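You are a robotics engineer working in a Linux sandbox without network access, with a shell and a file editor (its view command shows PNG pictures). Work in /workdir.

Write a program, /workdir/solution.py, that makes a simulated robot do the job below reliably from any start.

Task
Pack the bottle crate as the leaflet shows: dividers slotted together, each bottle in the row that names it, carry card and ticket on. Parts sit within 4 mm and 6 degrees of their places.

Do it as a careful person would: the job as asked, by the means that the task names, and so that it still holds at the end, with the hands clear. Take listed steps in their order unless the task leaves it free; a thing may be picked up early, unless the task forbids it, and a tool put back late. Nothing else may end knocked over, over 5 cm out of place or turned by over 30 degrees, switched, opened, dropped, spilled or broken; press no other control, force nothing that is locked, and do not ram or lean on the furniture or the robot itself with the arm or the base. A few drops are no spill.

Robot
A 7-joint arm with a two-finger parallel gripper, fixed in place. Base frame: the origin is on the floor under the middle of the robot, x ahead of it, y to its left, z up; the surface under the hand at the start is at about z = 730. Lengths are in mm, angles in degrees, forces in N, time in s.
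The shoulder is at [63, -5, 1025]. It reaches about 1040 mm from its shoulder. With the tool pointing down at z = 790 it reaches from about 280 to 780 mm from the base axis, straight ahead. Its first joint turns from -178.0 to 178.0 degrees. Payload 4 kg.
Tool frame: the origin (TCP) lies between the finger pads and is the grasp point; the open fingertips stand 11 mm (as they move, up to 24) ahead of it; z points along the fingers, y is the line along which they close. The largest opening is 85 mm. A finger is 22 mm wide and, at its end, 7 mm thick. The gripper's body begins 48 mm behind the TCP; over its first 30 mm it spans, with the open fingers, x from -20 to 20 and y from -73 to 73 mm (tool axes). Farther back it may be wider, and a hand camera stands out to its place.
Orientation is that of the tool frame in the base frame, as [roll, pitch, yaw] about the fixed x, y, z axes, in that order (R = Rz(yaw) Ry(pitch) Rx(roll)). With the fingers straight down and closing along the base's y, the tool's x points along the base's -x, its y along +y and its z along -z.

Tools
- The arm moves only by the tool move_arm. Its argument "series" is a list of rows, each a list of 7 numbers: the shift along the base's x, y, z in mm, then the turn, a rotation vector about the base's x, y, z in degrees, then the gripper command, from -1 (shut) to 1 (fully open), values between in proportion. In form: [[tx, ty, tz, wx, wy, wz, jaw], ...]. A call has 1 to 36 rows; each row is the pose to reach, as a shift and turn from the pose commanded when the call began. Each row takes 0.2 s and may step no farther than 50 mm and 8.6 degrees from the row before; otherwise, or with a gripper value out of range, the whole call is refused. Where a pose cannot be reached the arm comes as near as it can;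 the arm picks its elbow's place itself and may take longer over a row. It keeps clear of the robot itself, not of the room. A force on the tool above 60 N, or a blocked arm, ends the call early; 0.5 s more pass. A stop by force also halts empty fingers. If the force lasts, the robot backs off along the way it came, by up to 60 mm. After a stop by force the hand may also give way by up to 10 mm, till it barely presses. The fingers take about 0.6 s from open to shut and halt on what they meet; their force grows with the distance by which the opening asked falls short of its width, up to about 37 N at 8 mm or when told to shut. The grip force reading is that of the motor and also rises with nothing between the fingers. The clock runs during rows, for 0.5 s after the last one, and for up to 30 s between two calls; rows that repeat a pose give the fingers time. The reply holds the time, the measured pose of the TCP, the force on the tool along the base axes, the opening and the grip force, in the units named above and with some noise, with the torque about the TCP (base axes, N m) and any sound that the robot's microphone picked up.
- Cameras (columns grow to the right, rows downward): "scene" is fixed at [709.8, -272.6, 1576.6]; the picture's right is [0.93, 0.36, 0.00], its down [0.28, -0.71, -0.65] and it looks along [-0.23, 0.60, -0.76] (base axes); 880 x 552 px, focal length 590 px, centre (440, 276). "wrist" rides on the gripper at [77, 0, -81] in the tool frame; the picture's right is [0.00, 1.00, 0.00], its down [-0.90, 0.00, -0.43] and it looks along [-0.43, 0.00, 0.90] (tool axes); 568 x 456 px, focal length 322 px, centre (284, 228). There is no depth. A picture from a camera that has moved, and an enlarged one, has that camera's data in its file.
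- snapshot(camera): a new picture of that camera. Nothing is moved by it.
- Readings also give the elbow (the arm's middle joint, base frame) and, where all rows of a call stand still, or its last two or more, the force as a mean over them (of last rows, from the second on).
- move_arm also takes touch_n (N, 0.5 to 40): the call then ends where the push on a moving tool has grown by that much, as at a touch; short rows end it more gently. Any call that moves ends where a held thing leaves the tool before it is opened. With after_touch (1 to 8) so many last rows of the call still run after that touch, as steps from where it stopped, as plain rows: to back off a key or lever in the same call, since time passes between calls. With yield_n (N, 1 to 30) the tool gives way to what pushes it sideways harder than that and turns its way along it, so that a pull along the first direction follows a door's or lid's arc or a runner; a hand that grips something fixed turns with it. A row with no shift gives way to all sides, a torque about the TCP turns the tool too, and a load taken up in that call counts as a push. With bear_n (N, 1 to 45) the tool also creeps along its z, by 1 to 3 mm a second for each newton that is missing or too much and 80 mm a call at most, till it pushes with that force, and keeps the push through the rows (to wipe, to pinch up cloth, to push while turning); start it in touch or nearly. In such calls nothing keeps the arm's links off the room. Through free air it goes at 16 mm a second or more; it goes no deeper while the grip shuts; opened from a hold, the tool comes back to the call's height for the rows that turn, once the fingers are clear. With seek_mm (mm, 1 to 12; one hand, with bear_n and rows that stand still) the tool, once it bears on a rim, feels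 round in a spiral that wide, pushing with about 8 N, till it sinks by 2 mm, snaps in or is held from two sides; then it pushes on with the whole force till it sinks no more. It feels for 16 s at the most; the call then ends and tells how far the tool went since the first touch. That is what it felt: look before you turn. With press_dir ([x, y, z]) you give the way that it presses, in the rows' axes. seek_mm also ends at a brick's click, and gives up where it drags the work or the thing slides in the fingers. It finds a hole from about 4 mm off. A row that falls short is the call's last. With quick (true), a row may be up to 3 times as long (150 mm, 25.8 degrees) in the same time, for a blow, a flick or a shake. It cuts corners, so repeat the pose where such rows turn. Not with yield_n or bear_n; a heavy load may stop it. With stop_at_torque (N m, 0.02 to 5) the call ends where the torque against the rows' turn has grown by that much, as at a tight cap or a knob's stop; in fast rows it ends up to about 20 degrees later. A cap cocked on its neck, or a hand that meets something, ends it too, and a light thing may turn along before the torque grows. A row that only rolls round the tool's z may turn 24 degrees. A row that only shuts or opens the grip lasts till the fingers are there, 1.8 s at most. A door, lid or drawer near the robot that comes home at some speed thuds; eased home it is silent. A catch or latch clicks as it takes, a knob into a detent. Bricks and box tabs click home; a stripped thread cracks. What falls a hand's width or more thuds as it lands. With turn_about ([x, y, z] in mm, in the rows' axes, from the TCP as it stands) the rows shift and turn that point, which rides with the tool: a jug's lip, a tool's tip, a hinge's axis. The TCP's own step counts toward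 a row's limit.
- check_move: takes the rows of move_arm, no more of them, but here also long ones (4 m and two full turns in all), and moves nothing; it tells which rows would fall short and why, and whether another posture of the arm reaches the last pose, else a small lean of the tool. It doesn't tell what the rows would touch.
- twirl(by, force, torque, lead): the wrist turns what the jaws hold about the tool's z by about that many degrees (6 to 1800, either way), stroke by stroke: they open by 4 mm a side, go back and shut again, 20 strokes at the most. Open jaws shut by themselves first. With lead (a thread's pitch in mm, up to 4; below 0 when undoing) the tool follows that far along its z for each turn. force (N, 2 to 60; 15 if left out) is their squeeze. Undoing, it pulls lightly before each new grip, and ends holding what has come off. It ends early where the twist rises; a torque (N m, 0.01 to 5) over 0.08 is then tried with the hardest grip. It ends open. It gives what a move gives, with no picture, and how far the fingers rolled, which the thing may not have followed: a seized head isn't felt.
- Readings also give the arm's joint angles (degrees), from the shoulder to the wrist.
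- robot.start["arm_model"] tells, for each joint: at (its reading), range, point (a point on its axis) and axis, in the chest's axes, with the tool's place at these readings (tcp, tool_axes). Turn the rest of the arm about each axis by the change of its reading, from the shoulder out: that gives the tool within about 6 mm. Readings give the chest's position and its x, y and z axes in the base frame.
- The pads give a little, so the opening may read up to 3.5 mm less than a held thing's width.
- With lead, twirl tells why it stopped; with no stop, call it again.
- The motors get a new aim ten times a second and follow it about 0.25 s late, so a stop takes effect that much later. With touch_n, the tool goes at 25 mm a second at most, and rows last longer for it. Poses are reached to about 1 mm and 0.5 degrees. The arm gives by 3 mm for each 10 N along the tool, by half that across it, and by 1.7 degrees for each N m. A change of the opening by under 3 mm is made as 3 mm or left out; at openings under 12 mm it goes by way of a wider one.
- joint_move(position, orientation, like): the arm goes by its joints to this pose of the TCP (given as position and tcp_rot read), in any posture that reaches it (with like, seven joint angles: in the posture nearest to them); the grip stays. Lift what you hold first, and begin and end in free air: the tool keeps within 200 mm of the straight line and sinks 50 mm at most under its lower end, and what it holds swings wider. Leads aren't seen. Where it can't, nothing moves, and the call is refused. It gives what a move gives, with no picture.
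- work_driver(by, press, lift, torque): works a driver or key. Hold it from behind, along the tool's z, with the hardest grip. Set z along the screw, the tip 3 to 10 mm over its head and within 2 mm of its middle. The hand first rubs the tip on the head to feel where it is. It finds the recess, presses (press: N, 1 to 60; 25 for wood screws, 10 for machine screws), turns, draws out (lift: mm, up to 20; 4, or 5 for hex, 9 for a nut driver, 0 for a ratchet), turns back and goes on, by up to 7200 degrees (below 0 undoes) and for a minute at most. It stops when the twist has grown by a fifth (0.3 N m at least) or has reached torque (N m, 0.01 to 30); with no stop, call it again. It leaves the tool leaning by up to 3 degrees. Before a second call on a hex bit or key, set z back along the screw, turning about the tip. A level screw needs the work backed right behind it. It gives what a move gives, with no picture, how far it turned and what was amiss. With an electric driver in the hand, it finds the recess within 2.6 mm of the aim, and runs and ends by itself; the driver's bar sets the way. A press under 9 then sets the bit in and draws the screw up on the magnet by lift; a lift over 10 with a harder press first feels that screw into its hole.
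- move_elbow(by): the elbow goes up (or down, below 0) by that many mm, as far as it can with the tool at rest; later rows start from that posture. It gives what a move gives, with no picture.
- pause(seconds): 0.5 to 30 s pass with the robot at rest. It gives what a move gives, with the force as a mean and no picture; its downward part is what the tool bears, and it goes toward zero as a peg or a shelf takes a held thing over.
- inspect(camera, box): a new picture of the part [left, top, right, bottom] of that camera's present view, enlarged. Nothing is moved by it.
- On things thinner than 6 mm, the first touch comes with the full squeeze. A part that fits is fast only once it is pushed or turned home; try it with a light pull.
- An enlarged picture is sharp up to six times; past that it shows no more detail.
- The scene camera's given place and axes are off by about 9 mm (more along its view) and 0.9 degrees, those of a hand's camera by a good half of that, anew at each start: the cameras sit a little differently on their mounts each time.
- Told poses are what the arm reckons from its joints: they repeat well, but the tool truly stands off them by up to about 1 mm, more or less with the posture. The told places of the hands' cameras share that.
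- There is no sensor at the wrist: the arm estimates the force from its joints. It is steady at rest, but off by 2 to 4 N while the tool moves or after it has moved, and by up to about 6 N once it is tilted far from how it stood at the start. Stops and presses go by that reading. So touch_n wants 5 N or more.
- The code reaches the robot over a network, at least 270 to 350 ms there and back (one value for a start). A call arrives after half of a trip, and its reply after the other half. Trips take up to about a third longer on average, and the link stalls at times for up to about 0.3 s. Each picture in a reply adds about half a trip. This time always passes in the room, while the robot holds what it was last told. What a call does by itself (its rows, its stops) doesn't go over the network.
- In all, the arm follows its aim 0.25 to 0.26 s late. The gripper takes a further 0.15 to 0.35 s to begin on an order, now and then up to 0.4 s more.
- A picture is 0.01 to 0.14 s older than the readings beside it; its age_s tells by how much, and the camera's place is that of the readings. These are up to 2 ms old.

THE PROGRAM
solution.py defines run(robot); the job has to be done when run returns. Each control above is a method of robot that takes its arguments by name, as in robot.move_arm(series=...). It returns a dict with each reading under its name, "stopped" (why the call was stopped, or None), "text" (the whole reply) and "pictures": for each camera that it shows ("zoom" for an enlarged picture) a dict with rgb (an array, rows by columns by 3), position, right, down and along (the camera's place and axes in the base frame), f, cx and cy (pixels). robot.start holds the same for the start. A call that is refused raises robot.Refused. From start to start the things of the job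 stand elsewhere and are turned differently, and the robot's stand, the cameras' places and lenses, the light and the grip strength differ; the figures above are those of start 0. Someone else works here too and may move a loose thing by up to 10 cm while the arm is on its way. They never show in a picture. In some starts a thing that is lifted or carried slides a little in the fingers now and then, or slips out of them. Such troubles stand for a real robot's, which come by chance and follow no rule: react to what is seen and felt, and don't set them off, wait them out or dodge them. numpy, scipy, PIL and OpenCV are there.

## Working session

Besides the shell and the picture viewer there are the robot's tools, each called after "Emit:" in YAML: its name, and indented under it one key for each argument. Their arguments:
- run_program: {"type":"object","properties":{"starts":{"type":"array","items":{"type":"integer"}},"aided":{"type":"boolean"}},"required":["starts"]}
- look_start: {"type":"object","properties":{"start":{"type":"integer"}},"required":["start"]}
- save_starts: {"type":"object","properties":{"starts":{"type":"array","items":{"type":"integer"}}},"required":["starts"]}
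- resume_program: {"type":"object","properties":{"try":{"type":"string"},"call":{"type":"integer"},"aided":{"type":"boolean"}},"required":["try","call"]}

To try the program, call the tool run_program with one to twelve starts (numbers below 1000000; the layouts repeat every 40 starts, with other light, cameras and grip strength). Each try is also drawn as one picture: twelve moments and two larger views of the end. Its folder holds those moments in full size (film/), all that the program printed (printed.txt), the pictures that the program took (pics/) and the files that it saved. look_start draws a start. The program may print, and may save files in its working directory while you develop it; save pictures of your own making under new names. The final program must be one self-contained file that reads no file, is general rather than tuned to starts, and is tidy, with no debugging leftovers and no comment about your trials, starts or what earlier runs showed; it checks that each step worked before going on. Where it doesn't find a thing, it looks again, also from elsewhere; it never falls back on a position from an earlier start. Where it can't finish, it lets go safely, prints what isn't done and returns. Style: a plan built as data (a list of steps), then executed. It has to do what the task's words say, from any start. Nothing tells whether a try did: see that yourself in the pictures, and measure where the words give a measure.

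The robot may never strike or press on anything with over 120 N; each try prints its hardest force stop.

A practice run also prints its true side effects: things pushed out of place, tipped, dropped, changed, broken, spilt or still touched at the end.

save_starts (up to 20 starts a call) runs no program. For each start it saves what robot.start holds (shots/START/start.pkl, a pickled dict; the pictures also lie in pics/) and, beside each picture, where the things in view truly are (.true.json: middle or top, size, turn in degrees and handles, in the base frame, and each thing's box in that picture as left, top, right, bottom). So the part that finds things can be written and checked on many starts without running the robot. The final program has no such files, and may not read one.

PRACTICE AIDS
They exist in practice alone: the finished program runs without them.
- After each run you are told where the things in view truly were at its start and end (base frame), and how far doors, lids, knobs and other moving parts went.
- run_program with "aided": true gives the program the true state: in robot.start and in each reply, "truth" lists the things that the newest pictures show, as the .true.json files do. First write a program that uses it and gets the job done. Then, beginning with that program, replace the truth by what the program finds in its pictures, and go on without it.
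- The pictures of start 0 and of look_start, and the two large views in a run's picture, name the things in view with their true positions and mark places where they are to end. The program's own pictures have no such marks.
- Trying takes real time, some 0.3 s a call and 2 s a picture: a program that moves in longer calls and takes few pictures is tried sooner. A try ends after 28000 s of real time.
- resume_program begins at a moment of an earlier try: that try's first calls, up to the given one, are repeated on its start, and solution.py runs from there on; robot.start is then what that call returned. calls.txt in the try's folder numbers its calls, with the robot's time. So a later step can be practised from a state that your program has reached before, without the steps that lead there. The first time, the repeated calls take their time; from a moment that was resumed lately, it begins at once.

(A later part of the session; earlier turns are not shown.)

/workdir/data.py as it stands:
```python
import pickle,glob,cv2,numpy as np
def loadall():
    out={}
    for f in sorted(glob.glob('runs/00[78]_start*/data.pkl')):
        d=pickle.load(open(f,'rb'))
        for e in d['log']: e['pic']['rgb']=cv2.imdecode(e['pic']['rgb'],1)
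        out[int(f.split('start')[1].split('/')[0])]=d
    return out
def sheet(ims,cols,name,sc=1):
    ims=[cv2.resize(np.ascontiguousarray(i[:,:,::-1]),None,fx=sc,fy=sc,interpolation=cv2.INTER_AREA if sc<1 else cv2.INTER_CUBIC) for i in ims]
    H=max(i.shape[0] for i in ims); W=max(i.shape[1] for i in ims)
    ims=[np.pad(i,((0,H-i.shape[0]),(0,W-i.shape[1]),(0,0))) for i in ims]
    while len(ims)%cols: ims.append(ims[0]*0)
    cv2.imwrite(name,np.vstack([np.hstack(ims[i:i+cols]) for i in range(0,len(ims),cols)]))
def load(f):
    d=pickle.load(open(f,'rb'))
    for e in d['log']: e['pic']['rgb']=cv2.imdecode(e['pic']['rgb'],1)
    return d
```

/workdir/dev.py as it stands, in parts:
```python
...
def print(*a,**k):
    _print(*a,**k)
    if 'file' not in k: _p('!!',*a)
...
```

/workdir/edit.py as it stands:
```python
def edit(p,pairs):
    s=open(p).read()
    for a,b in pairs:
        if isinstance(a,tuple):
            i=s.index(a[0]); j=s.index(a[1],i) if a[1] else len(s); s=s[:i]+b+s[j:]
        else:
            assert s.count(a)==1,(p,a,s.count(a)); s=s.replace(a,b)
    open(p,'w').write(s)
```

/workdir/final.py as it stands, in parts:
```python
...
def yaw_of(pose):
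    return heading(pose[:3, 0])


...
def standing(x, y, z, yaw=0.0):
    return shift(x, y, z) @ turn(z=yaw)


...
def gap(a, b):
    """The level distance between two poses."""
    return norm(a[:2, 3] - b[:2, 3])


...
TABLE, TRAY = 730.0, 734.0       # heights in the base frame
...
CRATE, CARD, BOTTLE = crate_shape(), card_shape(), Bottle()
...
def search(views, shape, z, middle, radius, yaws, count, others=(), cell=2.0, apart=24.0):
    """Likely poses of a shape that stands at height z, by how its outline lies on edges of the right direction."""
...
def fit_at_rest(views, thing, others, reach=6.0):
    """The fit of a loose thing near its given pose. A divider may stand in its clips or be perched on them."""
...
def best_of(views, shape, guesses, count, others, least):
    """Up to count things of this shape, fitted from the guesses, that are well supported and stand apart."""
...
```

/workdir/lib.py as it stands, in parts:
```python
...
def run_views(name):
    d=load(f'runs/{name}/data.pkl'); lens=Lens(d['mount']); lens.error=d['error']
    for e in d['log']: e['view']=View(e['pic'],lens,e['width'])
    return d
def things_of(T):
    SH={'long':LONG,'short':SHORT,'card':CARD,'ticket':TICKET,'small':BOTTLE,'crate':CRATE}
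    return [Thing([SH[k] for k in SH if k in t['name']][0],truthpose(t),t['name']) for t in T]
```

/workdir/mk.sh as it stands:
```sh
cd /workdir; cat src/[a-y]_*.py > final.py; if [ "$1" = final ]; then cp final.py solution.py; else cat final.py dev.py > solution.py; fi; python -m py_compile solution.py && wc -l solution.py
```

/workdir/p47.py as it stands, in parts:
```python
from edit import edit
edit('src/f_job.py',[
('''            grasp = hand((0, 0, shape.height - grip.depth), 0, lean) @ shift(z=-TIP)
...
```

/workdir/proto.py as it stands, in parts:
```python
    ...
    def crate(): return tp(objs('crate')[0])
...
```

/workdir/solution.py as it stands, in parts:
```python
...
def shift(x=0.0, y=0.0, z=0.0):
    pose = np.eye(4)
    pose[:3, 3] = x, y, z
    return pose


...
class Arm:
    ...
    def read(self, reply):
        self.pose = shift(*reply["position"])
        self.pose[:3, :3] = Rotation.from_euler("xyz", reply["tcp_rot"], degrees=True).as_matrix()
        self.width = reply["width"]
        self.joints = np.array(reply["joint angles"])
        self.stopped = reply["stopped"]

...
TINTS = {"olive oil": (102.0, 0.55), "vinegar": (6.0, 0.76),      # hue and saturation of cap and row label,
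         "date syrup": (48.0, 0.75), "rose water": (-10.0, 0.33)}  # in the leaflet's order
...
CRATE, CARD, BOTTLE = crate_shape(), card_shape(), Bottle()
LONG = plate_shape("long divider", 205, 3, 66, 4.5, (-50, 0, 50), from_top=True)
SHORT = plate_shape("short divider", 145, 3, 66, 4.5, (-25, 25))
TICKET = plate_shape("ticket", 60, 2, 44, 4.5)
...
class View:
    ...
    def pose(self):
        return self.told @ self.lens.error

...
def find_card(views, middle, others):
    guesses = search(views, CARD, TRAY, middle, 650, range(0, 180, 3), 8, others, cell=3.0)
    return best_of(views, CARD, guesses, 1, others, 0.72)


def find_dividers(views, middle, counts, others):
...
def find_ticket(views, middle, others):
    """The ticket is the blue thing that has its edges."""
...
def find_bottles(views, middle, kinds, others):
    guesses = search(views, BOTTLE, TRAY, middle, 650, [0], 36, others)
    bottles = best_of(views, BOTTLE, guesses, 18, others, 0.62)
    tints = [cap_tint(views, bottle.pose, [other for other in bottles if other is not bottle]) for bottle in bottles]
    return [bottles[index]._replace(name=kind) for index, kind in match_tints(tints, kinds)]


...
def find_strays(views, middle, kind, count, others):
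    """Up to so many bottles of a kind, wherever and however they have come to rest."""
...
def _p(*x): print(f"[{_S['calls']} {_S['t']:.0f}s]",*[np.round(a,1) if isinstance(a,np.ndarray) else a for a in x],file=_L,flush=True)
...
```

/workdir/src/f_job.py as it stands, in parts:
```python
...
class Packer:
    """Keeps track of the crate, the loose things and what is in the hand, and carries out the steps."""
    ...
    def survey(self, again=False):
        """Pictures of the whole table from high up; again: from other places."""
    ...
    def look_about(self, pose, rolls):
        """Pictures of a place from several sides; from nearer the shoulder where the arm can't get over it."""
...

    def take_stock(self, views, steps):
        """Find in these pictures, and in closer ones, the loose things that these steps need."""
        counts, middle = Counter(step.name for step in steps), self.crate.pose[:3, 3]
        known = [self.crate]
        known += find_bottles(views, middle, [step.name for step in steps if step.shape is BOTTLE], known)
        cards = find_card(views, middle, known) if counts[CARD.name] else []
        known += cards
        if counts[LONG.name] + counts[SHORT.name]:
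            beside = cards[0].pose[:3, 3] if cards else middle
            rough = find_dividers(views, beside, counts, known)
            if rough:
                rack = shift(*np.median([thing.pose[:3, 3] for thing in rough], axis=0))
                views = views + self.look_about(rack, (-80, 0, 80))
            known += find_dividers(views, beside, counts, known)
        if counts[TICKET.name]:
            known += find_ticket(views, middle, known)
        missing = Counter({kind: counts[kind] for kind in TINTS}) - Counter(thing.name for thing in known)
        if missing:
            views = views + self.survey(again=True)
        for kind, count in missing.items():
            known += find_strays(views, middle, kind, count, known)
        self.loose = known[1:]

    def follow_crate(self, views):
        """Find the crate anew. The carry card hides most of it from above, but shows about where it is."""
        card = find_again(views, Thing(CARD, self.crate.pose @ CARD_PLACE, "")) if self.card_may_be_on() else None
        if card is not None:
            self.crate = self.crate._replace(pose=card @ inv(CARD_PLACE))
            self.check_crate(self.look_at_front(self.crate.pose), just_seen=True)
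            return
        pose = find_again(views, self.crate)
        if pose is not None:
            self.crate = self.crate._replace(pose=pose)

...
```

Emit:
run_program:
  starts: [331,323,200,361,365,372,378,379]
  aided: true

```text
start 331: the program ran to its end; ended at 796 s after 358 calls; force stops 0; side effects: none; picture: runs/053_start331/film.png
truly, at the start (base frame, mm): bottle crate middle [340.0, 506.0, 780.0], turned -47.0 degrees; short divider middle [-2.0, 606.0, 767.0], turned -40.0 degrees; short divider middle [20.0, 632.0, 767.0], turned -40.0 degrees; short divider middle [42.0, 658.0, 767.0], turned -40.0 degrees; long divider middle [98.0, 655.0, 767.0], turned -40.0 degrees; long divider middle [120.0, 681.0, 767.0], turned -40.0 degrees; carry card middle [188.0, 762.0, 765.0], turned -40.0 degrees; round ticket middle [127.0, 542.0, 756.0], turned -40.0 degrees; small olive oil bottle middle [601.0, 297.0, 792.0], turned -146.0 degrees; small olive oil bottle middle [548.0, 124.0, 792.0], turned 29.0 degrees; small olive oil bottle middle [597.0, 414.0, 792.0], turned -72.0 degrees; small vinegar bottle middle [544.0, 241.0, 792.0], turned 103.0 degrees; small vinegar bottle middle [428.0, 244.0, 792.0], turned -45.0 degrees; small vinegar bottle middle [718.0, 294.0, 792.0], turned 2.0 degrees; small date syrup bottle middle [605.0, 181.0, 792.0], turned 140.0 degrees; small date syrup bottle middle [661.0, 237.0, 792.0], turned -109.0 degrees
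truly, at the end (base frame, mm): bottle crate middle [339.0, 506.0, 780.0], turned -47.0 degrees; short divider middle [343.0, 509.0, 769.0], turned -137.0 degrees; short divider middle [308.0, 546.0, 769.0], turned -137.0 degrees; short divider middle [377.0, 473.0, 769.0], turned -137.0 degrees; long divider middle [361.0, 526.0, 769.0], turned -46.0 degrees; long divider middle [325.0, 492.0, 769.0], turned -47.0 degrees; carry card middle [343.0, 509.0, 861.0], turned -47.0 degrees; round ticket middle [280.0, 450.0, 756.0], turned -47.0 degrees; small olive oil bottle middle [291.0, 563.0, 794.0], turned -42.0 degrees; small olive oil bottle middle [328.0, 597.0, 794.0], turned 147.0 degrees; small olive oil bottle middle [254.0, 529.0, 794.0], turned 16.0 degrees; small vinegar bottle middle [326.0, 527.0, 794.0], turned -154.0 degrees; small vinegar bottle middle [362.0, 560.0, 794.0], turned 43.0 degrees; small vinegar bottle middle [289.0, 491.0, 794.0], turned 105.0 degrees; small date syrup bottle middle [360.0, 490.0, 794.0], turned -5.0 degrees; small date syrup bottle middle [323.0, 456.0, 794.0], turned 54.0 degrees
The crate is packed.

start 323: the program ran to its end; ended at 804 s after 355 calls; force stops 0; side effects: none; picture: runs/053_start323/film.png
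truly, at the start (base frame, mm): bottle crate middle [399.0, 315.0, 780.0], turned -52.0 degrees; short divider middle [4.0, 457.0, 767.0], turned -44.0 degrees; short divider middle [28.0, 481.0, 767.0], turned -44.0 degrees; short divider middle [51.0, 506.0, 767.0], turned -44.0 degrees; long divider middle [107.0, 499.0, 767.0], turned -44.0 degrees; long divider middle [131.0, 524.0, 767.0], turned -44.0 degrees; carry card middle [204.0, 600.0, 765.0], turned -44.0 degrees; round ticket middle [128.0, 384.0, 756.0], turned -44.0 degrees; small olive oil bottle middle [636.0, 120.0, 792.0], turned -146.0 degrees; small olive oil bottle middle [583.0, -53.0, 792.0], turned 29.0 degrees; small olive oil bottle middle [633.0, 237.0, 792.0], turned -72.0 degrees; small vinegar bottle middle [580.0, 64.0, 792.0], turned 103.0 degrees; small vinegar bottle middle [463.0, 67.0, 792.0], turned -45.0 degrees; small vinegar bottle middle [753.0, 117.0, 792.0], turned 2.0 degrees; small date syrup bottle middle [640.0, 4.0, 792.0], turned 140.0 degrees; small date syrup bottle middle [697.0, 60.0, 792.0], turned -109.0 degrees
truly, at the end (base frame, mm): bottle crate middle [399.0, 316.0, 780.0], turned -52.0 degrees; short divider middle [403.0, 319.0, 769.0], turned -142.0 degrees; short divider middle [372.0, 358.0, 769.0], turned -142.0 degrees; short divider middle [434.0, 280.0, 769.0], turned -142.0 degrees; long divider middle [422.0, 334.0, 769.0], turned -52.0 degrees; long divider middle [383.0, 303.0, 769.0], turned -52.0 degrees; carry card middle [403.0, 319.0, 861.0], turned -52.0 degrees; round ticket middle [335.0, 266.0, 756.0], turned -52.0 degrees; small olive oil bottle middle [357.0, 378.0, 794.0], turned -33.0 degrees; small olive oil bottle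 middle [397.0, 409.0, 794.0], turned 157.0 degrees; small olive oil bottle middle [318.0, 347.0, 794.0], turned 26.0 degrees; small vinegar bottle middle [388.0, 338.0, 794.0], turned -144.0 degrees; small vinegar bottle middle [427.0, 368.0, 794.0], turned 68.0 degrees; small vinegar bottle middle [349.0, 308.0, 794.0], turned 115.0 degrees; small date syrup bottle middle [459.0, 330.0, 794.0], turned -107.0 degrees; small date syrup bottle middle [419.0, 299.0, 794.0], turned 4.0 degrees
The crate is packed.

start 200: the program ran to its end; ended at 791 s after 356 calls; force stops 0; side effects: none; picture: runs/053_start200/film.png
truly, at the start (base frame, mm): bottle crate middle [455.0, 392.0, 780.0], turned -57.0 degrees; short divider middle [108.0, 518.0, 767.0], turned -45.0 degrees; short divider middle [132.0, 542.0, 767.0], turned -45.0 degrees; short divider middle [156.0, 566.0, 767.0], turned -45.0 degrees; long divider middle [212.0, 559.0, 767.0], turned -45.0 degrees; long divider middle [236.0, 583.0, 767.0], turned -45.0 degrees; carry card middle [311.0, 658.0, 765.0], turned -45.0 degrees; round ticket middle [231.0, 443.0, 756.0], turned -45.0 degrees; small olive oil bottle middle [707.0, 191.0, 792.0], turned -146.0 degrees; small olive oil bottle middle [654.0, 18.0, 792.0], turned 29.0 degrees; small olive oil bottle middle [703.0, 308.0, 792.0], turned -72.0 degrees; small vinegar bottle middle [650.0, 135.0, 792.0], turned 103.0 degrees; small vinegar bottle middle [534.0, 138.0, 792.0], turned -45.0 degrees; small vinegar bottle middle [824.0, 188.0, 792.0], turned 2.0 degrees; small date syrup bottle middle [711.0, 75.0, 792.0], turned 140.0 degrees; small date syrup bottle middle [767.0, 131.0, 792.0], turned -109.0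 degrees
truly, at the end (base frame, mm): bottle crate middle [455.0, 392.0, 780.0], turned -58.0 degrees; short divider middle [459.0, 394.0, 769.0], turned -148.0 degrees; short divider middle [433.0, 437.0, 769.0], turned -148.0 degrees; short divider middle [486.0, 353.0, 769.0], turned -148.0 degrees; long divider middle [480.0, 408.0, 769.0], turned -57.0 degrees; long divider middle [438.0, 381.0, 769.0], turned -58.0 degrees; carry card middle [460.0, 394.0, 861.0], turned -58.0 degrees; round ticket middle [386.0, 348.0, 756.0], turned -58.0 degrees; small olive oil bottle middle [419.0, 457.0, 794.0], turned -54.0 degrees; small olive oil bottle middle [461.0, 483.0, 794.0], turned 136.0 degrees; small olive oil bottle middle [377.0, 429.0, 794.0], turned 21.0 degrees; small vinegar bottle middle [445.0, 415.0, 794.0], turned -149.0 degrees; small vinegar bottle middle [402.0, 388.0, 794.0], turned 109.0 degrees; small date syrup bottle middle [514.0, 399.0, 794.0], turned -113.0 degrees; small date syrup bottle middle [472.0, 373.0, 794.0], turned -2.0 degrees; small date syrup bottle middle [431.0, 345.0, 794.0], turned 57.0 degrees
The crate is packed.

start 361: the program ran to its end; ended at 881 s after 397 calls; force stops 0; side effects: none; picture: runs/053_start361/film.png
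truly, at the start (base frame, mm): bottle crate middle [248.0, 454.0, 780.0], turned -45.0 degrees; short divider middle [-93.0, 571.0, 767.0], turned -45.0 degrees; short divider middle [-69.0, 595.0, 767.0], turned -45.0 degrees; short divider middle [-45.0, 619.0, 767.0], turned -45.0 degrees; long divider middle [11.0, 612.0, 767.0], turned -45.0 degrees; long divider middle [35.0, 636.0, 767.0], turned -45.0 degrees; carry card middle [109.0, 711.0, 765.0], turned -45.0 degrees; round ticket middle [30.0, 497.0, 756.0], turned -45.0 degrees; small olive oil bottle middle [495.0, 262.0, 792.0], turned -146.0 degrees; small olive oil bottle middle [442.0, 89.0, 792.0], turned 29.0 degrees; small olive oil bottle middle [491.0, 378.0, 792.0], turned -72.0 degrees; small vinegar bottle middle [438.0, 205.0, 792.0], turned 103.0 degrees; small vinegar bottle middle [322.0, 209.0, 792.0], turned -45.0 degrees; small vinegar bottle middle [612.0, 258.0, 792.0], turned 2.0 degrees; small date syrup bottle middle [498.0, 145.0, 792.0], turned 140.0 degrees; small date syrup bottle middle [555.0, 202.0, 792.0], turned -109.0 degrees
truly, at the end (base frame, mm): bottle crate middle [247.0, 454.0, 780.0], turned -45.0 degrees; short divider middle [249.0, 457.0, 769.0], turned -135.0 degrees; short divider middle [214.0, 493.0, 769.0], turned -136.0 degrees; short divider middle [284.0, 422.0, 769.0], turned -135.0 degrees; long divider middle [267.0, 475.0, 769.0], turned -45.0 degrees; long divider middle [231.0, 440.0, 769.0], turned -45.0 degrees; carry card middle [249.0, 458.0, 861.0], turned -46.0 degrees; round ticket middle [189.0, 396.0, 756.0], turned -45.0 degrees; small olive oil bottle middle [197.0, 511.0, 794.0], turned -56.0 degrees; small olive oil bottle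 middle [232.0, 546.0, 794.0], turned 149.0 degrees; small olive oil bottle middle [161.0, 477.0, 794.0], turned 18.0 degrees; small vinegar bottle middle [231.0, 474.0, 794.0], turned 66.0 degrees; small vinegar bottle middle [267.0, 510.0, 794.0], turned 45.0 degrees; small vinegar bottle middle [196.0, 439.0, 794.0], turned -44.0 degrees; small date syrup bottle middle [302.0, 474.0, 794.0], turned -115.0 degrees; small date syrup bottle middle [266.0, 440.0, 794.0], turned -4.0 degrees
vinegar: stopped in row 4: the held thing left the tool; the commanded pose is now the measured one
The crate is packed.

start 365: the program ran to its end; ended at 863 s after 390 calls; force stops 0; side effects: none; picture: runs/053_start365/film.png
truly, at the start (base frame, mm): bottle crate middle [262.0, 433.0, 780.0], turned -50.0 degrees; short divider middle [-112.0, 571.0, 767.0], turned -43.0 degrees; short divider middle [-89.0, 596.0, 767.0], turned -43.0 degrees; short divider middle [-66.0, 621.0, 767.0], turned -43.0 degrees; long divider middle [-10.0, 615.0, 767.0], turned -43.0 degrees; long divider middle [13.0, 640.0, 767.0], turned -43.0 degrees; carry card middle [85.0, 717.0, 765.0], turned -43.0 degrees; round ticket middle [13.0, 500.0, 756.0], turned -43.0 degrees; small olive oil bottle middle [495.0, 262.0, 792.0], turned -146.0 degrees; small olive oil bottle middle [442.0, 89.0, 792.0], turned 29.0 degrees; small olive oil bottle middle [491.0, 378.0, 792.0], turned -72.0 degrees; small vinegar bottle middle [438.0, 205.0, 792.0], turned 103.0 degrees; small vinegar bottle middle [322.0, 209.0, 792.0], turned -45.0 degrees; small vinegar bottle middle [612.0, 258.0, 792.0], turned 2.0 degrees; small date syrup bottle middle [498.0, 145.0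, 792.0], turned 140.0 degrees; small date syrup bottle middle [555.0, 202.0, 792.0], turned -109.0 degrees
truly, at the end (base frame, mm): bottle crate middle [263.0, 433.0, 780.0], turned -50.0 degrees; short divider middle [266.0, 436.0, 769.0], turned -140.0 degrees; short divider middle [234.0, 475.0, 769.0], turned -140.0 degrees; short divider middle [299.0, 398.0, 769.0], turned -141.0 degrees; long divider middle [286.0, 452.0, 769.0], turned -50.0 degrees; long divider middle [247.0, 420.0, 769.0], turned -50.0 degrees; carry card middle [266.0, 436.0, 861.0], turned -50.0 degrees; round ticket middle [200.0, 381.0, 756.0], turned -50.0 degrees; small olive oil bottle middle [218.0, 494.0, 794.0], turned -61.0 degrees; small olive oil bottle middle [257.0, 526.0, 794.0], turned 144.0 degrees; small olive oil bottle middle [180.0, 461.0, 794.0], turned 13.0 degrees; small vinegar bottle middle [251.0, 456.0, 794.0], turned -157.0 degrees; small vinegar bottle middle [289.0, 487.0, 794.0], turned 39.0 degrees; small vinegar bottle middle [213.0, 423.0, 794.0], turned 101.0 degrees; small date syrup bottle middle [321.0, 448.0, 794.0], turned -120.0 degrees; small date syrup bottle middle [283.0, 417.0, 794.0], turned -10.0 degrees
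The crate is packed.

start 372: the program ran to its end; ended at 881 s after 394 calls; force stops 0; side effects: none; picture: runs/053_start372/film.png
truly, at the start (base frame, mm): bottle crate middle [409.0, 385.0, 780.0], turned -45.0 degrees; short divider middle [42.0, 489.0, 767.0], turned -43.0 degrees; short divider middle [65.0, 514.0, 767.0], turned -43.0 degrees; short divider middle [89.0, 539.0, 767.0], turned -43.0 degrees; long divider middle [145.0, 532.0, 767.0], turned -43.0 degrees; long divider middle [168.0, 557.0, 767.0], turned -43.0 degrees; carry card middle [241.0, 634.0, 765.0], turned -43.0 degrees; round ticket middle [167.0, 418.0, 756.0], turned -43.0 degrees; small olive oil bottle middle [636.0, 191.0, 792.0], turned -146.0 degrees; small olive oil bottle middle [583.0, 18.0, 792.0], turned 29.0 degrees; small olive oil bottle middle [633.0, 308.0, 792.0], turned -72.0 degrees; small vinegar bottle middle [580.0, 135.0, 792.0], turned 103.0 degrees; small vinegar bottle middle [463.0, 138.0, 792.0], turned -45.0 degrees; small vinegar bottle middle [753.0, 188.0, 792.0], turned 2.0 degrees; small date syrup bottle middle [640.0, 75.0, 792.0], turned 140.0 degrees; small date syrup bottle middle [696.0, 131.0, 792.0], turned -109.0 degrees
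truly, at the end (base frame, mm): bottle crate middle [410.0, 386.0, 780.0], turned -45.0 degrees; short divider middle [413.0, 389.0, 769.0], turned -135.0 degrees; short divider middle [377.0, 424.0, 769.0], turned -135.0 degrees; short divider middle [448.0, 354.0, 769.0], turned -135.0 degrees; long divider middle [430.0, 407.0, 769.0], turned -45.0 degrees; long divider middle [395.0, 372.0, 769.0], turned -45.0 degrees; carry card middle [412.0, 390.0, 861.0], turned -45.0 degrees; round ticket middle [352.0, 327.0, 756.0], turned -45.0 degrees; small olive oil bottle middle [361.0, 442.0, 794.0], turned -41.0 degrees; small olive oil bottle middle [396.0, 477.0, 794.0], turned 149.0 degrees; small olive oil bottle middle [326.0, 406.0, 794.0], turned 34.0 degrees; small vinegar bottle middle [395.0, 405.0, 794.0], turned -137.0 degrees; small vinegar bottle middle [431.0, 441.0, 794.0], turned 60.0 degrees; small vinegar bottle middle [359.0, 372.0, 794.0], turned -49.0 degrees; small date syrup bottle middle [430.0, 372.0, 794.0], turned -154.0 degrees; small date syrup bottle middle [395.0, 337.0, 794.0], turned -95.0 degrees
vinegar: stopped in row 6: the held thing left the tool; the commanded pose is now the measured one
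The crate is packed.

start 378: the program ran to its end; ended at 837 s after 373 calls; force stops 0; side effects: none; picture: runs/053_start378/film.png
truly, at the start (base frame, mm): bottle crate middle [448.0, 399.0, 780.0], turned -54.0 degrees; short divider middle [78.0, 535.0, 767.0], turned -43.0 degrees; short divider middle [101.0, 560.0, 767.0], turned -43.0 degrees; short divider middle [124.0, 585.0, 767.0], turned -43.0 degrees; long divider middle [180.0, 579.0, 767.0], turned -43.0 degrees; long divider middle [204.0, 604.0, 767.0], turned -43.0 degrees; carry card middle [276.0, 681.0, 765.0], turned -43.0 degrees; round ticket middle [203.0, 464.0, 756.0], turned -43.0 degrees; small olive oil bottle middle [672.0, 227.0, 792.0], turned -146.0 degrees; small olive oil bottle middle [619.0, 53.0, 792.0], turned 29.0 degrees; small olive oil bottle middle [668.0, 343.0, 792.0], turned -72.0 degrees; small vinegar bottle middle [615.0, 170.0, 792.0], turned 103.0 degrees; small vinegar bottle middle [498.0, 173.0, 792.0], turned -45.0 degrees; small vinegar bottle middle [788.0, 223.0, 792.0], turned 2.0 degrees; small date syrup bottle middle [675.0, 110.0, 792.0], turned 140.0 degrees; small date syrup bottle middle [732.0, 166.0, 792.0], turned -109.0 degrees
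truly, at the end (base frame, mm): bottle crate middle [447.0, 398.0, 780.0], turned -54.0 degrees; short divider middle [450.0, 400.0, 769.0], turned -146.0 degrees; short divider middle [421.0, 441.0, 769.0], turned -144.0 degrees; short divider middle [479.0, 360.0, 769.0], turned -144.0 degrees; long divider middle [471.0, 415.0, 769.0], turned -54.0 degrees; long divider middle [430.0, 386.0, 769.0], turned -54.0 degrees; carry card middle [451.0, 401.0, 861.0], turned -54.0 degrees; round ticket middle [381.0, 351.0, 756.0], turned -54.0 degrees; small olive oil bottle middle [406.0, 462.0, 794.0], turned -50.0 degrees; small olive oil bottle middle [447.0, 490.0, 794.0], turned 140.0 degrees; small olive oil bottle middle [366.0, 432.0, 794.0], turned 24.0 degrees; small vinegar bottle middle [435.0, 421.0, 794.0], turned -161.0 degrees; small vinegar bottle middle [395.0, 392.0, 794.0], turned 98.0 degrees; small date syrup bottle middle [505.0, 408.0, 794.0], turned -109.0 degrees; small date syrup bottle middle [465.0, 379.0, 794.0], turned 2.0 degrees; small date syrup bottle middle [423.0, 354.0, 794.0], turned 61.0 degrees
The crate is packed.

start 379: the program ran to its end; ended at 802 s after 362 calls; force stops 0; side effects: none; picture: runs/053_start379/film.png
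truly, at the start (base frame, mm): bottle crate middle [354.0, 436.0, 780.0], turned -41.0 degrees; short divider middle [-37.0, 574.0, 767.0], turned -41.0 degrees; short divider middle [-15.0, 600.0, 767.0], turned -41.0 degrees; short divider middle [8.0, 625.0, 767.0], turned -41.0 degrees; long divider middle [64.0, 622.0, 767.0], turned -41.0 degrees; long divider middle [86.0, 647.0, 767.0], turned -41.0 degrees; carry card middle [156.0, 727.0, 765.0], turned -41.0 degrees; round ticket middle [91.0, 508.0, 756.0], turned -41.0 degrees; small olive oil bottle middle [566.0, 262.0, 792.0], turned -146.0 degrees; small olive oil bottle middle [513.0, 89.0, 792.0], turned 29.0 degrees; small olive oil bottle middle [562.0, 379.0, 792.0], turned -72.0 degrees; small vinegar bottle middle [509.0, 205.0, 792.0], turned 103.0 degrees; small vinegar bottle middle [392.0, 209.0, 792.0], turned -45.0 degrees; small vinegar bottle middle [682.0, 258.0, 792.0], turned 2.0 degrees; small date syrup bottle middle [569.0, 145.0, 792.0], turned 140.0 degrees; small date syrup bottle middle [626.0, 202.0, 792.0], turned -109.0 degrees
truly, at the end (base frame, mm): bottle crate middle [355.0, 437.0, 780.0], turned -41.0 degrees; short divider middle [358.0, 440.0, 769.0], turned -130.0 degrees; short divider middle [320.0, 473.0, 769.0], turned -131.0 degrees; short divider middle [396.0, 408.0, 769.0], turned -131.0 degrees; long divider middle [374.0, 459.0, 769.0], turned -41.0 degrees; long divider middle [342.0, 422.0, 769.0], turned -41.0 degrees; carry card middle [358.0, 441.0, 861.0], turned -41.0 degrees; round ticket middle [302.0, 375.0, 756.0], turned -41.0 degrees; small olive oil bottle middle [301.0, 489.0, 794.0], turned -37.0 degrees; small olive oil bottle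 middle [335.0, 526.0, 794.0], turned 153.0 degrees; small olive oil bottle middle [268.0, 452.0, 794.0], turned 22.0 degrees; small vinegar bottle middle [339.0, 457.0, 794.0], turned -147.0 degrees; small vinegar bottle middle [373.0, 495.0, 794.0], turned 49.0 degrees; small vinegar bottle middle [307.0, 418.0, 794.0], turned 111.0 degrees; small date syrup bottle middle [411.0, 462.0, 794.0], turned -111.0 degrees; small date syrup bottle middle [377.0, 425.0, 794.0], turned -1.0 degrees
The crate is packed.
```

```bash
cd /workdir; python ev.py 053 | cut -c1-170; grep -h "calib" runs/053*/log.txt | cut -c1-100 | sed -n '2~2p'; for r in 365 378; do echo == $r; grep -n "lean\|stop:\|short [1-9][0-9]\|short [4-9]\." runs/053_start$r/log.txt | cut -c1-90 | awk '{printf "%s | ", $0}' | sed 's/strain [0-9]* joints \[[^]]*\]//g; s/stop: stopped in row [0-9]*: the force on the tool changed[^|]*/touch/g' | fold -w 220; echo; done
```

```text
053_start200 15 worst b02:2.3,-0.9,0 b12:0.3,-1.5,0 b00:1.0,-1.1,0 b10:0.4,-1.3,0 tilt 0 yaw 1.0 rows True card [[1.0, 0.9]]
053_start323 15 worst b20:0.9,1.5,0 b12:0.5,1.3,0 b00:0.5,1.3,0 b10:1.3,-0.3,0 tilt 0 yaw 0.0 rows True card [[0.1, 0.6]]
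053_start331 15 worst b12:1.9,-1.2,0 b20:1.4,0.3,0 b10:1.2,-0.8,0 L-1:0.7,0.8,0 tilt 0 yaw 1.0 rows True card [[0.5, 0.6]]
053_start361 15 worst b02:-2.1,1.1,0 b21:-1.7,-0.9,0 b11:-0.5,-1.6,0 L-1:-1.4,-0.6,0 tilt 0 yaw 1.0 rows True card [[-1.4, -0.2]]
053_start365 15 worst b11:-0.3,1.2,0 b12:0.5,0.9,0 S-1:-0.8,0.4,0 b20:0.8,-0.3,0 tilt 0 yaw 1.0 rows True card [[-0.4, -0.2]]
053_start372 15 worst b11:1.0,-1.6,0 b02:1.5,0.3,0 card:-1.4,-0.2,0 ticket:0.7,-1.2,0 tilt 0 yaw 0.0 rows True card [[-1.4, -0.2]]
053_start378 15 worst b20:1.0,-1.6,0 b21:1.0,-1.0,0 b10:1.4,-0.2,0 S+1:-0.4,-0.8,0 tilt 0 yaw 2.0 rows True card [[-0.1, 0.6]]
053_start379 15 worst b00:1.5,-0.4,0 b20:0.9,1.2,0 b10:0.5,1.2,0 b12:1.2,-0.2,0 tilt 0 yaw 1.0 rows True card [[-0.4, 0.6]]
[27 56s] calib 2 [ -2.   -2.7 -21.6] [-0.23, -0.52, -0.01] truth[ 0.4 -0.2  0. ] yaw 0.5 tilt 0
[26 59s] calib 2 [ 1.7  0.5 10.9] [-0.06, -0.41, -0.57] truth[-0.1  0.5  0. ] yaw -0.1 tilt 0
[26 58s] calib 2 [ 2.7 -1.7 11.7] [0.18, 0.18, -0.53] truth[-1.2 -0.4  0. ] yaw -0.4 tilt 0
[27 62s] calib 2 [ 4.6 -0.1 -7.1] [0.31, 0.01, -0.11] truth[-0.5 -1.4  0. ] yaw 0.3 tilt 0
[26 59s] calib 2 [ 1.5 -2.5 -4.7] [-0.17, -0.03, 0.02] truth[0.  0.6 0. ] yaw 0.4 tilt 0
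[26 63s] calib 2 [-1.  -3.2 10.8] [0.05, 0.14, -0.4] truth[-1.6  0.5  0. ] yaw -0.4 tilt 0
[26 62s] calib 2 [-1.   4.2  0. ] [-0.59, -0.26, 0.16] truth[-0.5 -1.3  0. ] yaw 0.3 tilt 0
[26 64s] calib 2 [-1.8 -3.9 -1.4] [-0.22, -0.48, 0.66] truth[-0.6  0.3  0. ] yaw -0.4 tilt 0
== 365
6:[35 113s] long divider lean 0  | 17:[52 176s] long divider lean 0  | 24:[66 206s]    touch| 25:[66 206s]    feel short 8.0 [-0.2  1.   1.5] 2.6 | 30:[73 218s] short divider lean 0  | 41:[90 252s] short divider lean 0  
| 48:[104 283s]    touch| 49:[104 283s]    feel short 5.8 [ 1.4  0.1 -0.6] 2.6 | 54:[111 294s] short divider lean 0  | 66:[134 341s] olive oil lean 0  | 78:[149 379s] olive oil lean 0  | 90:[164 411s] olive oil lean 0  |
 102:[179 442s] vinegar lean 0  | 114:[194 474s] vinegar lean 0  | 126:[209 506s] vinegar lean 5  | 138:[224 538s] date syrup lean 0  | 150:[239 571s] date syrup lean 0  | 162:[254 603s] date syrup lean 0  | 174:[269 634
s] rose water lean 0  | 186:[284 666s] rose water lean 0  | 198:[299 697s] rose water lean 0  | 210:[314 729s] carry card lean 15  | 221:[330 760s] ticket lean 0  | 229:[349 792s]    touch| 230:[349 792s]    feel short 8
.6 [0.7 0.  0.5] 2.0 | 231:[352 797s]    touch| 232:[352 797s]    feel short 15.1 [0.4 1.1 2.7] 2.0 | 233:[355 802s]    touch| 234:[355 802s]    feel short 12.1 [-1.4  0.   1.2] 2.0 | 235:[358 807s]    touch| 236:[358 80
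7s]    feel short 10.7 [-0.2 -0.3  0.1] 2.0 | 237:[361 812s]    touch| 238:[361 812s]    feel short 11.3 [-0.4  0.   0.5] 2.0 | 239:[364 817s]    touch| 240:[364 817s]    feel short 14.7 [-0.1 -0.3  1.6] 2.0 | 241:[367 8
22s]    touch| 242:[367 822s]    feel short 12.8 [-0.1  0.1  1.2] 2.0 | 243:[370 828s]    touch| 244:[370 828s]    feel short 8.5 [ 0.2  1.4 -0.1] 2.0 | 
== 378
6:[35 117s] long divider lean 0  | 17:[52 175s] long divider lean 0  | 28:[69 208s] short divider lean 0  | 39:[86 243s] short divider lean 0  | 50:[103 277s] short divider lean 0  | 61:[120 312s] olive oil lean 0  | 73:
[135 344s] olive oil lean 5  | 81:[147 370s]    touch| 82:[147 370s]    feel short 64.4 [-1.   0.6 -2.7] 24.8 | 86:[153 381s]    touch| 87:[153 381s]    feel short 60.1 [-1.8  0.3 -1.7] 24.8 | 95:[161 396s] olive oil lea
n 10  | 107:[176 428s] vinegar lean 0  | 119:[191 460s] vinegar lean 0  | 131:[206 492s] vinegar lean 20  | 143:[221 524s] date syrup lean 0  | 155:[236 558s] date syrup lean 10  | 167:[251 591s] date syrup lean 15  | 18
0:[273 639s] rose water lean 0  | 192:[288 675s] rose water lean 0  | 204:[303 706s] rose water lean 0  | 216:[318 738s] carry card lean 10  | 227:[334 769s] ticket lean 10  | 235:[353 801s]    touch| 
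```

```bash
cd /workdir && python - <<'E'
from edit import edit
s=open('src/f_job.py').read()
a=s.index('    def take_stock(self'); b=s.index('    def follow_crate(self')
new='''    def take_stock(self, views, steps):
        """Find the loose things that these steps need: in these pictures, and what is missing in more from elsewhere."""
        wanted, middle = Counter(step.name for step in steps), self.crate.pose[:3, 3]
        known = [self.crate]
        known += find_bottles(views, middle, [step.name for step in steps if step.shape is BOTTLE], known)
        known += self.find_parts(views, wanted, known)
        missing = wanted - Counter(thing.name for thing in known)
        if missing:
            views = views + self.survey(again=True)
            known += self.find_parts(views, missing, known)
        for kind in TINTS:
            if missing[kind]:
                known += find_strays(views, middle, kind, missing[kind], known)
        self.loose = known[1:]

    def find_parts(self, views, counts, known):
        """So many carry cards, dividers and tickets besides the known things. The dividers get a closer look."""
        middle = self.crate.pose[:3, 3]
        found = find_card(views, middle, known) if counts[CARD.name] else []
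        if counts[LONG.name] + counts[SHORT.name]:
            beside = next((thing.pose[:3, 3] for thing in known + found if thing.shape is CARD), middle)
            rough = find_dividers(views, beside, counts, known + found)
            if rough:
                rack = shift(*np.median([thing.pose[:3, 3] for thing in rough], axis=0))
                views = views + self.look_about(rack, (-80, 0, 80))
            found += find_dividers(views, beside, counts, known + found)
        if counts[TICKET.name]:
            found += find_ticket(views, middle, known + found)
        return found

'''
open('src/f_job.py','w').write(s[:a]+new+s[b:])
E
awk 'length>120{print FILENAME":"FNR": "length}' src/*.py
sed -i 's/"""Find the loose things that these steps need: in these pictures, and what is missing in more from elsewhere."""/"""Find the loose things that these steps need in these pictures; look from elsewhere for what is missing."""/' src/f_job.py
sh mk.sh; cat >> solution.py <<'E'

_once=set()
_fcr=find_crate_roughly
def find_crate_roughly(lens,views):
    if 'crate' not in _once: _once.add('crate'); return None
    return _fcr(lens,views)
_fp=Packer.find_parts
def _find_parts(s,views,counts,known):
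    out=_fp(s,views,counts,known); _p('parts',dict(counts),[t.name for t in out])
    if 'parts' not in _once:
        _once.add('parts'); drop=[next(t for t in out if t.shape is sh) for sh in (SHORT,TICKET,CARD)]
        out=[t for t in out if not any(t is d for d in drop)]
    return out
Packer.find_parts=_find_parts
E
python -m py_compile solution.py
```

```text
src/f_job.py:167: 121
1788 solution.py
```

Emit:
run_program:
  starts: [410,414]
  aided: true

```text
start 410: the program ran to its end; ended at 977 s after 424 calls; force stops 0; side effects: none; picture: runs/054_start410/film.png
truly, at the start (base frame, mm): bottle crate middle [330.0, 507.0, 780.0], turned -48.0 degrees; short divider middle [-70.0, 662.0, 767.0], turned -45.0 degrees; short divider middle [-45.0, 686.0, 767.0], turned -45.0 degrees; short divider middle [-21.0, 710.0, 767.0], turned -45.0 degrees; long divider middle [35.0, 702.0, 767.0], turned -45.0 degrees; long divider middle [59.0, 726.0, 767.0], turned -45.0 degrees; carry card middle [134.0, 801.0, 765.0], turned -45.0 degrees; round ticket middle [53.0, 587.0, 756.0], turned -45.0 degrees; small olive oil bottle middle [566.0, 333.0, 792.0], turned -146.0 degrees; small olive oil bottle middle [513.0, 159.0, 792.0], turned 29.0 degrees; small olive oil bottle middle [562.0, 449.0, 792.0], turned -72.0 degrees; small vinegar bottle middle [509.0, 276.0, 792.0], turned 103.0 degrees; small vinegar bottle middle [392.0, 279.0, 792.0], turned -45.0 degrees; small vinegar bottle middle [682.0, 329.0, 792.0], turned 2.0 degrees; small date syrup bottle middle [569.0, 216.0, 792.0], turned 140.0 degrees; small date syrup bottle middle [626.0, 272.0, 792.0], turned -109.0 degrees
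truly, at the end (base frame, mm): bottle crate middle [328.0, 507.0, 780.0], turned -48.0 degrees; short divider middle [364.0, 473.0, 769.0], turned -138.0 degrees; short divider middle [330.0, 510.0, 769.0], turned -138.0 degrees; short divider middle [297.0, 547.0, 769.0], turned -138.0 degrees; long divider middle [349.0, 527.0, 769.0], turned -48.0 degrees; long divider middle [312.0, 493.0, 769.0], turned -48.0 degrees; carry card middle [331.0, 511.0, 861.0], turned -48.0 degrees; round ticket middle [268.0, 452.0, 756.0], turned -48.0 degrees; small olive oil bottle middle [281.0, 565.0, 794.0], turned -59.0 degrees; small olive oil bottle middle [318.0, 599.0, 794.0], turned 128.0 degrees; small olive oil bottle middle [243.0, 531.0, 794.0], turned 15.0 degrees; small vinegar bottle middle [314.0, 528.0, 794.0], turned -170.0 degrees; small vinegar bottle middle [350.0, 561.0, 794.0], turned 42.0 degrees; small vinegar bottle middle [277.0, 495.0, 794.0], turned 104.0 degrees; small date syrup bottle middle [384.0, 526.0, 794.0], turned -118.0 degrees; small date syrup bottle middle [347.0, 491.0, 794.0], turned -7.0 degrees
looking round: the crate was not found
short divider: it was not found
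The crate is packed.

start 414: the program ran to its end; ended at 861 s after 388 calls; force stops 0; side effects: none; picture: runs/054_start414/film.png
truly, at the start (base frame, mm): bottle crate middle [441.0, 57.0, 780.0], turned -80.0 degrees; short divider middle [286.0, 402.0, 767.0], turned -92.0 degrees; short divider middle [320.0, 400.0, 767.0], turned -92.0 degrees; short divider middle [354.0, 399.0, 767.0], turned -92.0 degrees; long divider middle [386.0, 353.0, 767.0], turned -92.0 degrees; long divider middle [420.0, 351.0, 767.0], turned -92.0 degrees; carry card middle [526.0, 347.0, 765.0], turned -92.0 degrees; round ticket middle [314.0, 260.0, 756.0], turned -92.0 degrees; small olive oil bottle middle [485.0, -265.0, 792.0], turned 169.0 degrees; small olive oil bottle middle [325.0, -350.0, 792.0], turned -16.0 degrees; small olive oil bottle middle [565.0, -180.0, 792.0], turned -117.0 degrees; small vinegar bottle middle [405.0, -265.0, 792.0], turned 58.0 degrees; small vinegar bottle middle [325.0, -180.0, 792.0], turned -90.0 degrees; small vinegar bottle middle [565.0, -350.0, 792.0], turned -43.0 degrees; small date syrup bottle middle [405.0, -350.0, 792.0], turned 95.0 degrees; small date syrup bottle middle [485.0, -350.0, 792.0], turned -154.0 degrees
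truly, at the end (base frame, mm): bottle crate middle [441.0, 57.0, 780.0], turned -80.0 degrees; short divider middle [446.0, 58.0, 769.0], turned -170.0 degrees; short divider middle [437.0, 107.0, 769.0], turned -170.0 degrees; short divider middle [455.0, 9.0, 769.0], turned -170.0 degrees; long divider middle [470.0, 62.0, 769.0], turned -80.0 degrees; long divider middle [421.0, 54.0, 769.0], turned -80.0 degrees; carry card middle [446.0, 59.0, 861.0], turned -80.0 degrees; round ticket middle [361.0, 43.0, 756.0], turned -80.0 degrees; small olive oil bottle middle [434.0, 130.0, 794.0], turned -91.0 degrees; small olive oil bottle middle [482.0, 139.0, 794.0], turned 84.0 degrees; small olive oil bottle middle [383.0, 123.0, 794.0], turned -17.0 degrees; small vinegar bottle middle [441.0, 82.0, 794.0], turned 158.0 degrees; small vinegar bottle middle [490.0, 90.0, 794.0], turned 10.0 degrees; small vinegar bottle middle [393.0, 72.0, 794.0], turned 57.0 degrees; small date syrup bottle middle [500.0, 42.0, 794.0], turned 135.0 degrees; small date syrup bottle middle [450.0, 34.0, 794.0], turned -114.0 degrees
looking round: the crate was not found
The crate is packed.
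```

```bash
cd /workdir && python ev.py 054 | cut -c1-170; grep -h "parts\|stock\|!!\|calib" runs/054_start410/log.txt | sed 's/olive.*carry/... carry/' | cut -c1-260; echo; grep -h "parts\|stock\|!!\|calib" runs/054_start414/log.txt | cut -c1-200 | grep -v stock
```

```text
054_start410 15 worst b10:-0.4,-1.9,0 b20:-1.6,-0.1,0 b02:0.3,-1.5,0 S+0:-0.9,-0.9,0 tilt 0 yaw 0.0 rows True card [[-1.7, 1.2], [-1.0, 0.5]]
054_start414 15 worst b01:1.9,1.4,0 b12:1.9,0.9,0 card:-1.1,0.9,0 b00:1.4,0.2,0 tilt 0 yaw 0.0 rows True card [[-1.3, -0.1], [-1.1, 0.9]]
[15 26s] !! looking round: the crate was not found
[37 74s] calib 1 [-1.5 -1.5 -7.1] [0.08, -0.23, 0.03] truth[-1.1 -0.9  0. ] yaw -0.1 tilt 0
[37 74s] calib 2 [-1.5 -1.5 -7.1] [0.08, -0.23, 0.03] truth[-1.1 -0.9  0. ] yaw -0.1 tilt 0
[46 118s] parts {'long divider': 2, 'short divider': 3, '... carry card', 'long divider', 'long divider', 'short divider', 'short divider', 'short divider', 'ticket']
[66 188s] parts {'short divider': 1, 'carry card': 1, 'ticket': 1} ['carry card', 'ticket']
[66 188s] stock crate(332,510) rose (504,393) vineg(391,280) rose (448,336) rose (451,220) ... carry(133,801) ticke(52,587)
[138 350s] !! short divider: it was not found
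[167 422s] parts {'short divider': 1, '... carry card', 'short divider', 'ticket']
[167 422s] stock crate(330,510) ... carry(132,800) short(-70,662) ticke(52,587)
[424 976s] !! The crate is packed.

[16 28s] !! looking round: the crate was not found
[37 71s] calib 1 [3.1 1.5 4.3] [0.08, 0.21, 0.01] truth[-0.4 -0.4  0. ] yaw -0.1 tilt 0
[37 71s] calib 2 [3.1 1.4 4.3] [0.07, 0.19, 0.01] truth[-0.4 -0.4  0. ] yaw -0.1 tilt 0
[47 124s] parts {'long divider': 2, 'short divider': 3, 'olive oil': 3, 'vinegar': 3, 'date syrup': 3, 'rose water': 3, 'carry card': 1, 'ticket': 1} ['carry card', 'long divider', 'long divider', 'sh
[66 196s] parts {'short divider': 1, 'carry card': 1, 'ticket': 1} ['carry card', 'short divider', 'ticket']
[388 860s] !! The crate is packed.
```

```bash
cd /workdir && cat > t64.py <<'E'
from lib import *
d=run_views('054_start410')
V=[e for e in d['log'] if 15<e['call']<=66 and 'read_labels' not in e['tag']]
print([(e['call'],e['tag'].split('/')[-1][0],e['view'].tool[:2,3].round().tolist()) for e in V][-16:])
T=things_of(d['truth']); T=[t._replace(pose=standing(*t.pose[:2,3],TRAY if t.shape is not CRATE else TABLE,yaw_of(t.pose))) for t in T]
tgt=[t for t in T if t.shape is SHORT and t.pose[0,3]<-60][0]; others=[t for t in T if t is not tgt and t.shape is not TICKET]
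card=[t for t in T if t.shape is CARD][0]
for name,views in (('rough',[e['view'] for e in V if not(40<e['call']<=46 or e['call']>60)]),('all',[e['view'] for e in V if not 40<e['call']<=46])):
    g=search(views,SHORT,TRAY,card.pose[:3,3],400,np.arange(0,180,1.5),60,others)
    print(name,len(views),[(i,round(gap(p,tgt.pose)),round(yaw_of(p))) for i,p in enumerate(g) if gap(p,tgt.pose)<60])
    F=fit_at_rest(views,tgt,others); print(F.support,F.ends,F.count)
    print([t.pose[:2,3] for t in best_of(views,SHORT,g,3,others,.62)])
E
python t64.py
```

```text
[(31, 'l', [308.0, 534.0]), (33, 'l', [303.0, 497.0]), (35, 'l', [339.0, 478.0]), (37, 'l', [369.0, 501.0]), (42, 'l', [-51.0, 644.0]), (44, 'l', [-19.0, 667.0]), (46, 'l', [19.0, 650.0]), (49, 's', [135.0, 534.0]), (51, 's', [299.0, 369.0]), (53, 's', [433.0, 233.0]), (55, 's', [496.0, 54.0]), (57, 's', [478.0, -135.0]), (59, 's', [381.0, -299.0]), (62, 'l', [-72.0, 594.0]), (64, 'l', [-33.0, 571.0]), (66, 'l', [-3.0, 604.0])]
rough 16 [(3, 59, 135), (11, 39, 134)]
0.8294117647058824 0.7727272727272727 170
[array([-38.24, 604.99])]
all 19 [(0, 56, 135), (4, 37, 135)]
0.8635346756152126 0.782051282051282 447
[]
```

```bash
cd /workdir && cp -r src src_v054 && sh mk.sh final && awk 'length>120' solution.py | wc -l; grep -n -i "truth\|open(\|pickle\|debug\|trial\|earlier run\|TODO:" solution.py; grep -n "#" solution.py | grep -v "# ----" | cut -c1-150
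```

```text
1702 solution.py
0
1663:        while self.todo:
111:    UPPER, FORE = 420.8, 314.4   # from the shoulder to the elbow, and from there to the wrist's centre
112:    WRIST = 309.5                # from the TCP back to the wrist's centre
113:    REACH = (257.0, 708.0)       # comfortable distances of the wrist from the shoulder
114:    ROLL_LIMIT = 150.0           # of the last joint, as reckoned for an upright elbow
115:    MAST = (68.0, 385.0)         # the robot's mast: past this azimuth the elbow may rise only so far over the shoulder
292:# Each thing's frame stands in the middle of its foot. Its y crosses the part that is gripped.
294:TABLE, TRAY = 730.0, 734.0       # heights in the base frame
295:CLIP = 16.0                      # height of the clips in which the plates stand on their tray
296:FLOOR, RIM = 6.0, 100.0          # of the crate, over its foot: inner floor and top of the end walls
297:POCKET = (0.0, -85.9, 25.0)      # middle of the ticket pocket's mouth; the crate's front is its -y side
299:TINTS = {"olive oil": (102.0, 0.55), "vinegar": (6.0, 0.76),      # hue and saturation of cap and row label,
300:         "date syrup": (48.0, 0.75), "rose water": (-10.0, 0.33)}  # in the leaflet's order
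359:    BODY, CAP = 21.9, 12.4       # radii
360:    CAP_MIDDLE = 106.0           # over its foot
452:CAMERA_BOX = box((40, 105), (-45, 45), (-125, -62))      # in the tool's frame
500:# Of count visible edge points, the share support was found, and the share ends at the thing's weaker end.
502:ON_TABLE = (0, 1, 5)      # the parts of a twist that a standing thing is free in
565:    STEP = 0.5      # pixels between samples
693:    # Each picture alone tells where a thing seems to be; the error is what makes these agree.
776:TINT_LEEWAY = 3.2        # the largest tint_gap between a colour and the kind that it is taken for
1051:Step = namedtuple("Step", "shape place name")      # place: the thing's pose in the crate's frame
1052:Grip = namedtuple("Grip", "depth opening width")   # how far the fingertips reach down it, opening before, width held
1055:ENGAGED = {LONG: 36, SHORT: 27, BOTTLE: 25, CARD: 18}      # a thing that stops less short of its seat may be let go
1056:CAP_GRIP, BODY_GRIPS = Grip(11, 40, 24.6), [Grip(70, 60, 43.6), Grip(88, 60, 43.6)]      # across a fallen bottle
1059:AWKWARD = 230.0          # the highest cost of a hand's pose that is tried at a fallen bottle
1061:TIP = 24.0               # from the TCP to the tips of nearly shut fingers
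1062:CARRY = 145.0            # of a carried thing's foot over the table: clear of the bottles
1064:TICKET_TILT = 22.0       # keeps the gripper clear of the carry card
1065:WALL_TOPS = {LONG: (0.0, 79.5, 57.5), SHORT: (104.5, 0.0, RIM)}      # where a divider can be pressed square
1066:SAG = 60.0               # how much lower a divider may reach once it has slid and pivoted in the fingers
1067:ATTEMPTS = 6             # at one step
1068:SLOT_NUDGES = [(0, -0.7), (0, -1.9), (0, 0.5), (2, -0.7), (-2, -0.7), (4, -0.7), (-4, -0.7)]      # in the crate's frame
1069:NUDGES = [(0, 0), (0, 0), (2.5, 0), (-2.5, 0), (0, 2), (0, -2)]      # in the thing's frame, when it won't go in
1100:        self.spots = []          # places where a bottle can stand
1102:        self.held = None         # the thing in the hand, as it stood when it was gripped
1103:        self.grip = None         # how it is gripped
1104:        self.hold = None         # its pose in the tool's frame
1105:        self.tried = []          # the tool's poses at the crate in earlier attempts at the present step
1277:            higher = max(0, abs(lean) - 10) / 4 if shape is TICKET else 0      # a leaning hand nears the carry card
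1287:                cost += 80 * (shape is not BOTTLE and norm(rotvec(inv(source) @ ends[1])) > 135)      # back to front
1307:        if step.shape in PLATES:      # a plate shows its ends only from the side
1332:        self.hold = inv(grasp) @ shift(along)      # the jaws square it and centre it
1413:        for touch in (8, 12):      # a leaning hand may seem to touch when it doesn't
1469:        aside = shift(x=-110 if self.held.shape is CARD else 0)      # the card hides what is under it
1491:                if short > 5:      # it stands high, or it has slid down in the fingers
1551:        room = max(0.0, lean - 20)      # that a leaning hand needs beside the carry card
1555:        if not self.ticket_sits():      # it still leans out: push it upright from in front
1581:                break      # else the plate stands on its clips, not in them
1592:        if step.shape in DIVIDERS:      # the crate holds these lengthwise
1625:        if step.shape is CARD:      # while the hand has yet to work beside it, it needs some leeway left
1690:        self.todo = [self.done.pop(-2)]      # the carry card lies loose, and the hand has worked beside it
```

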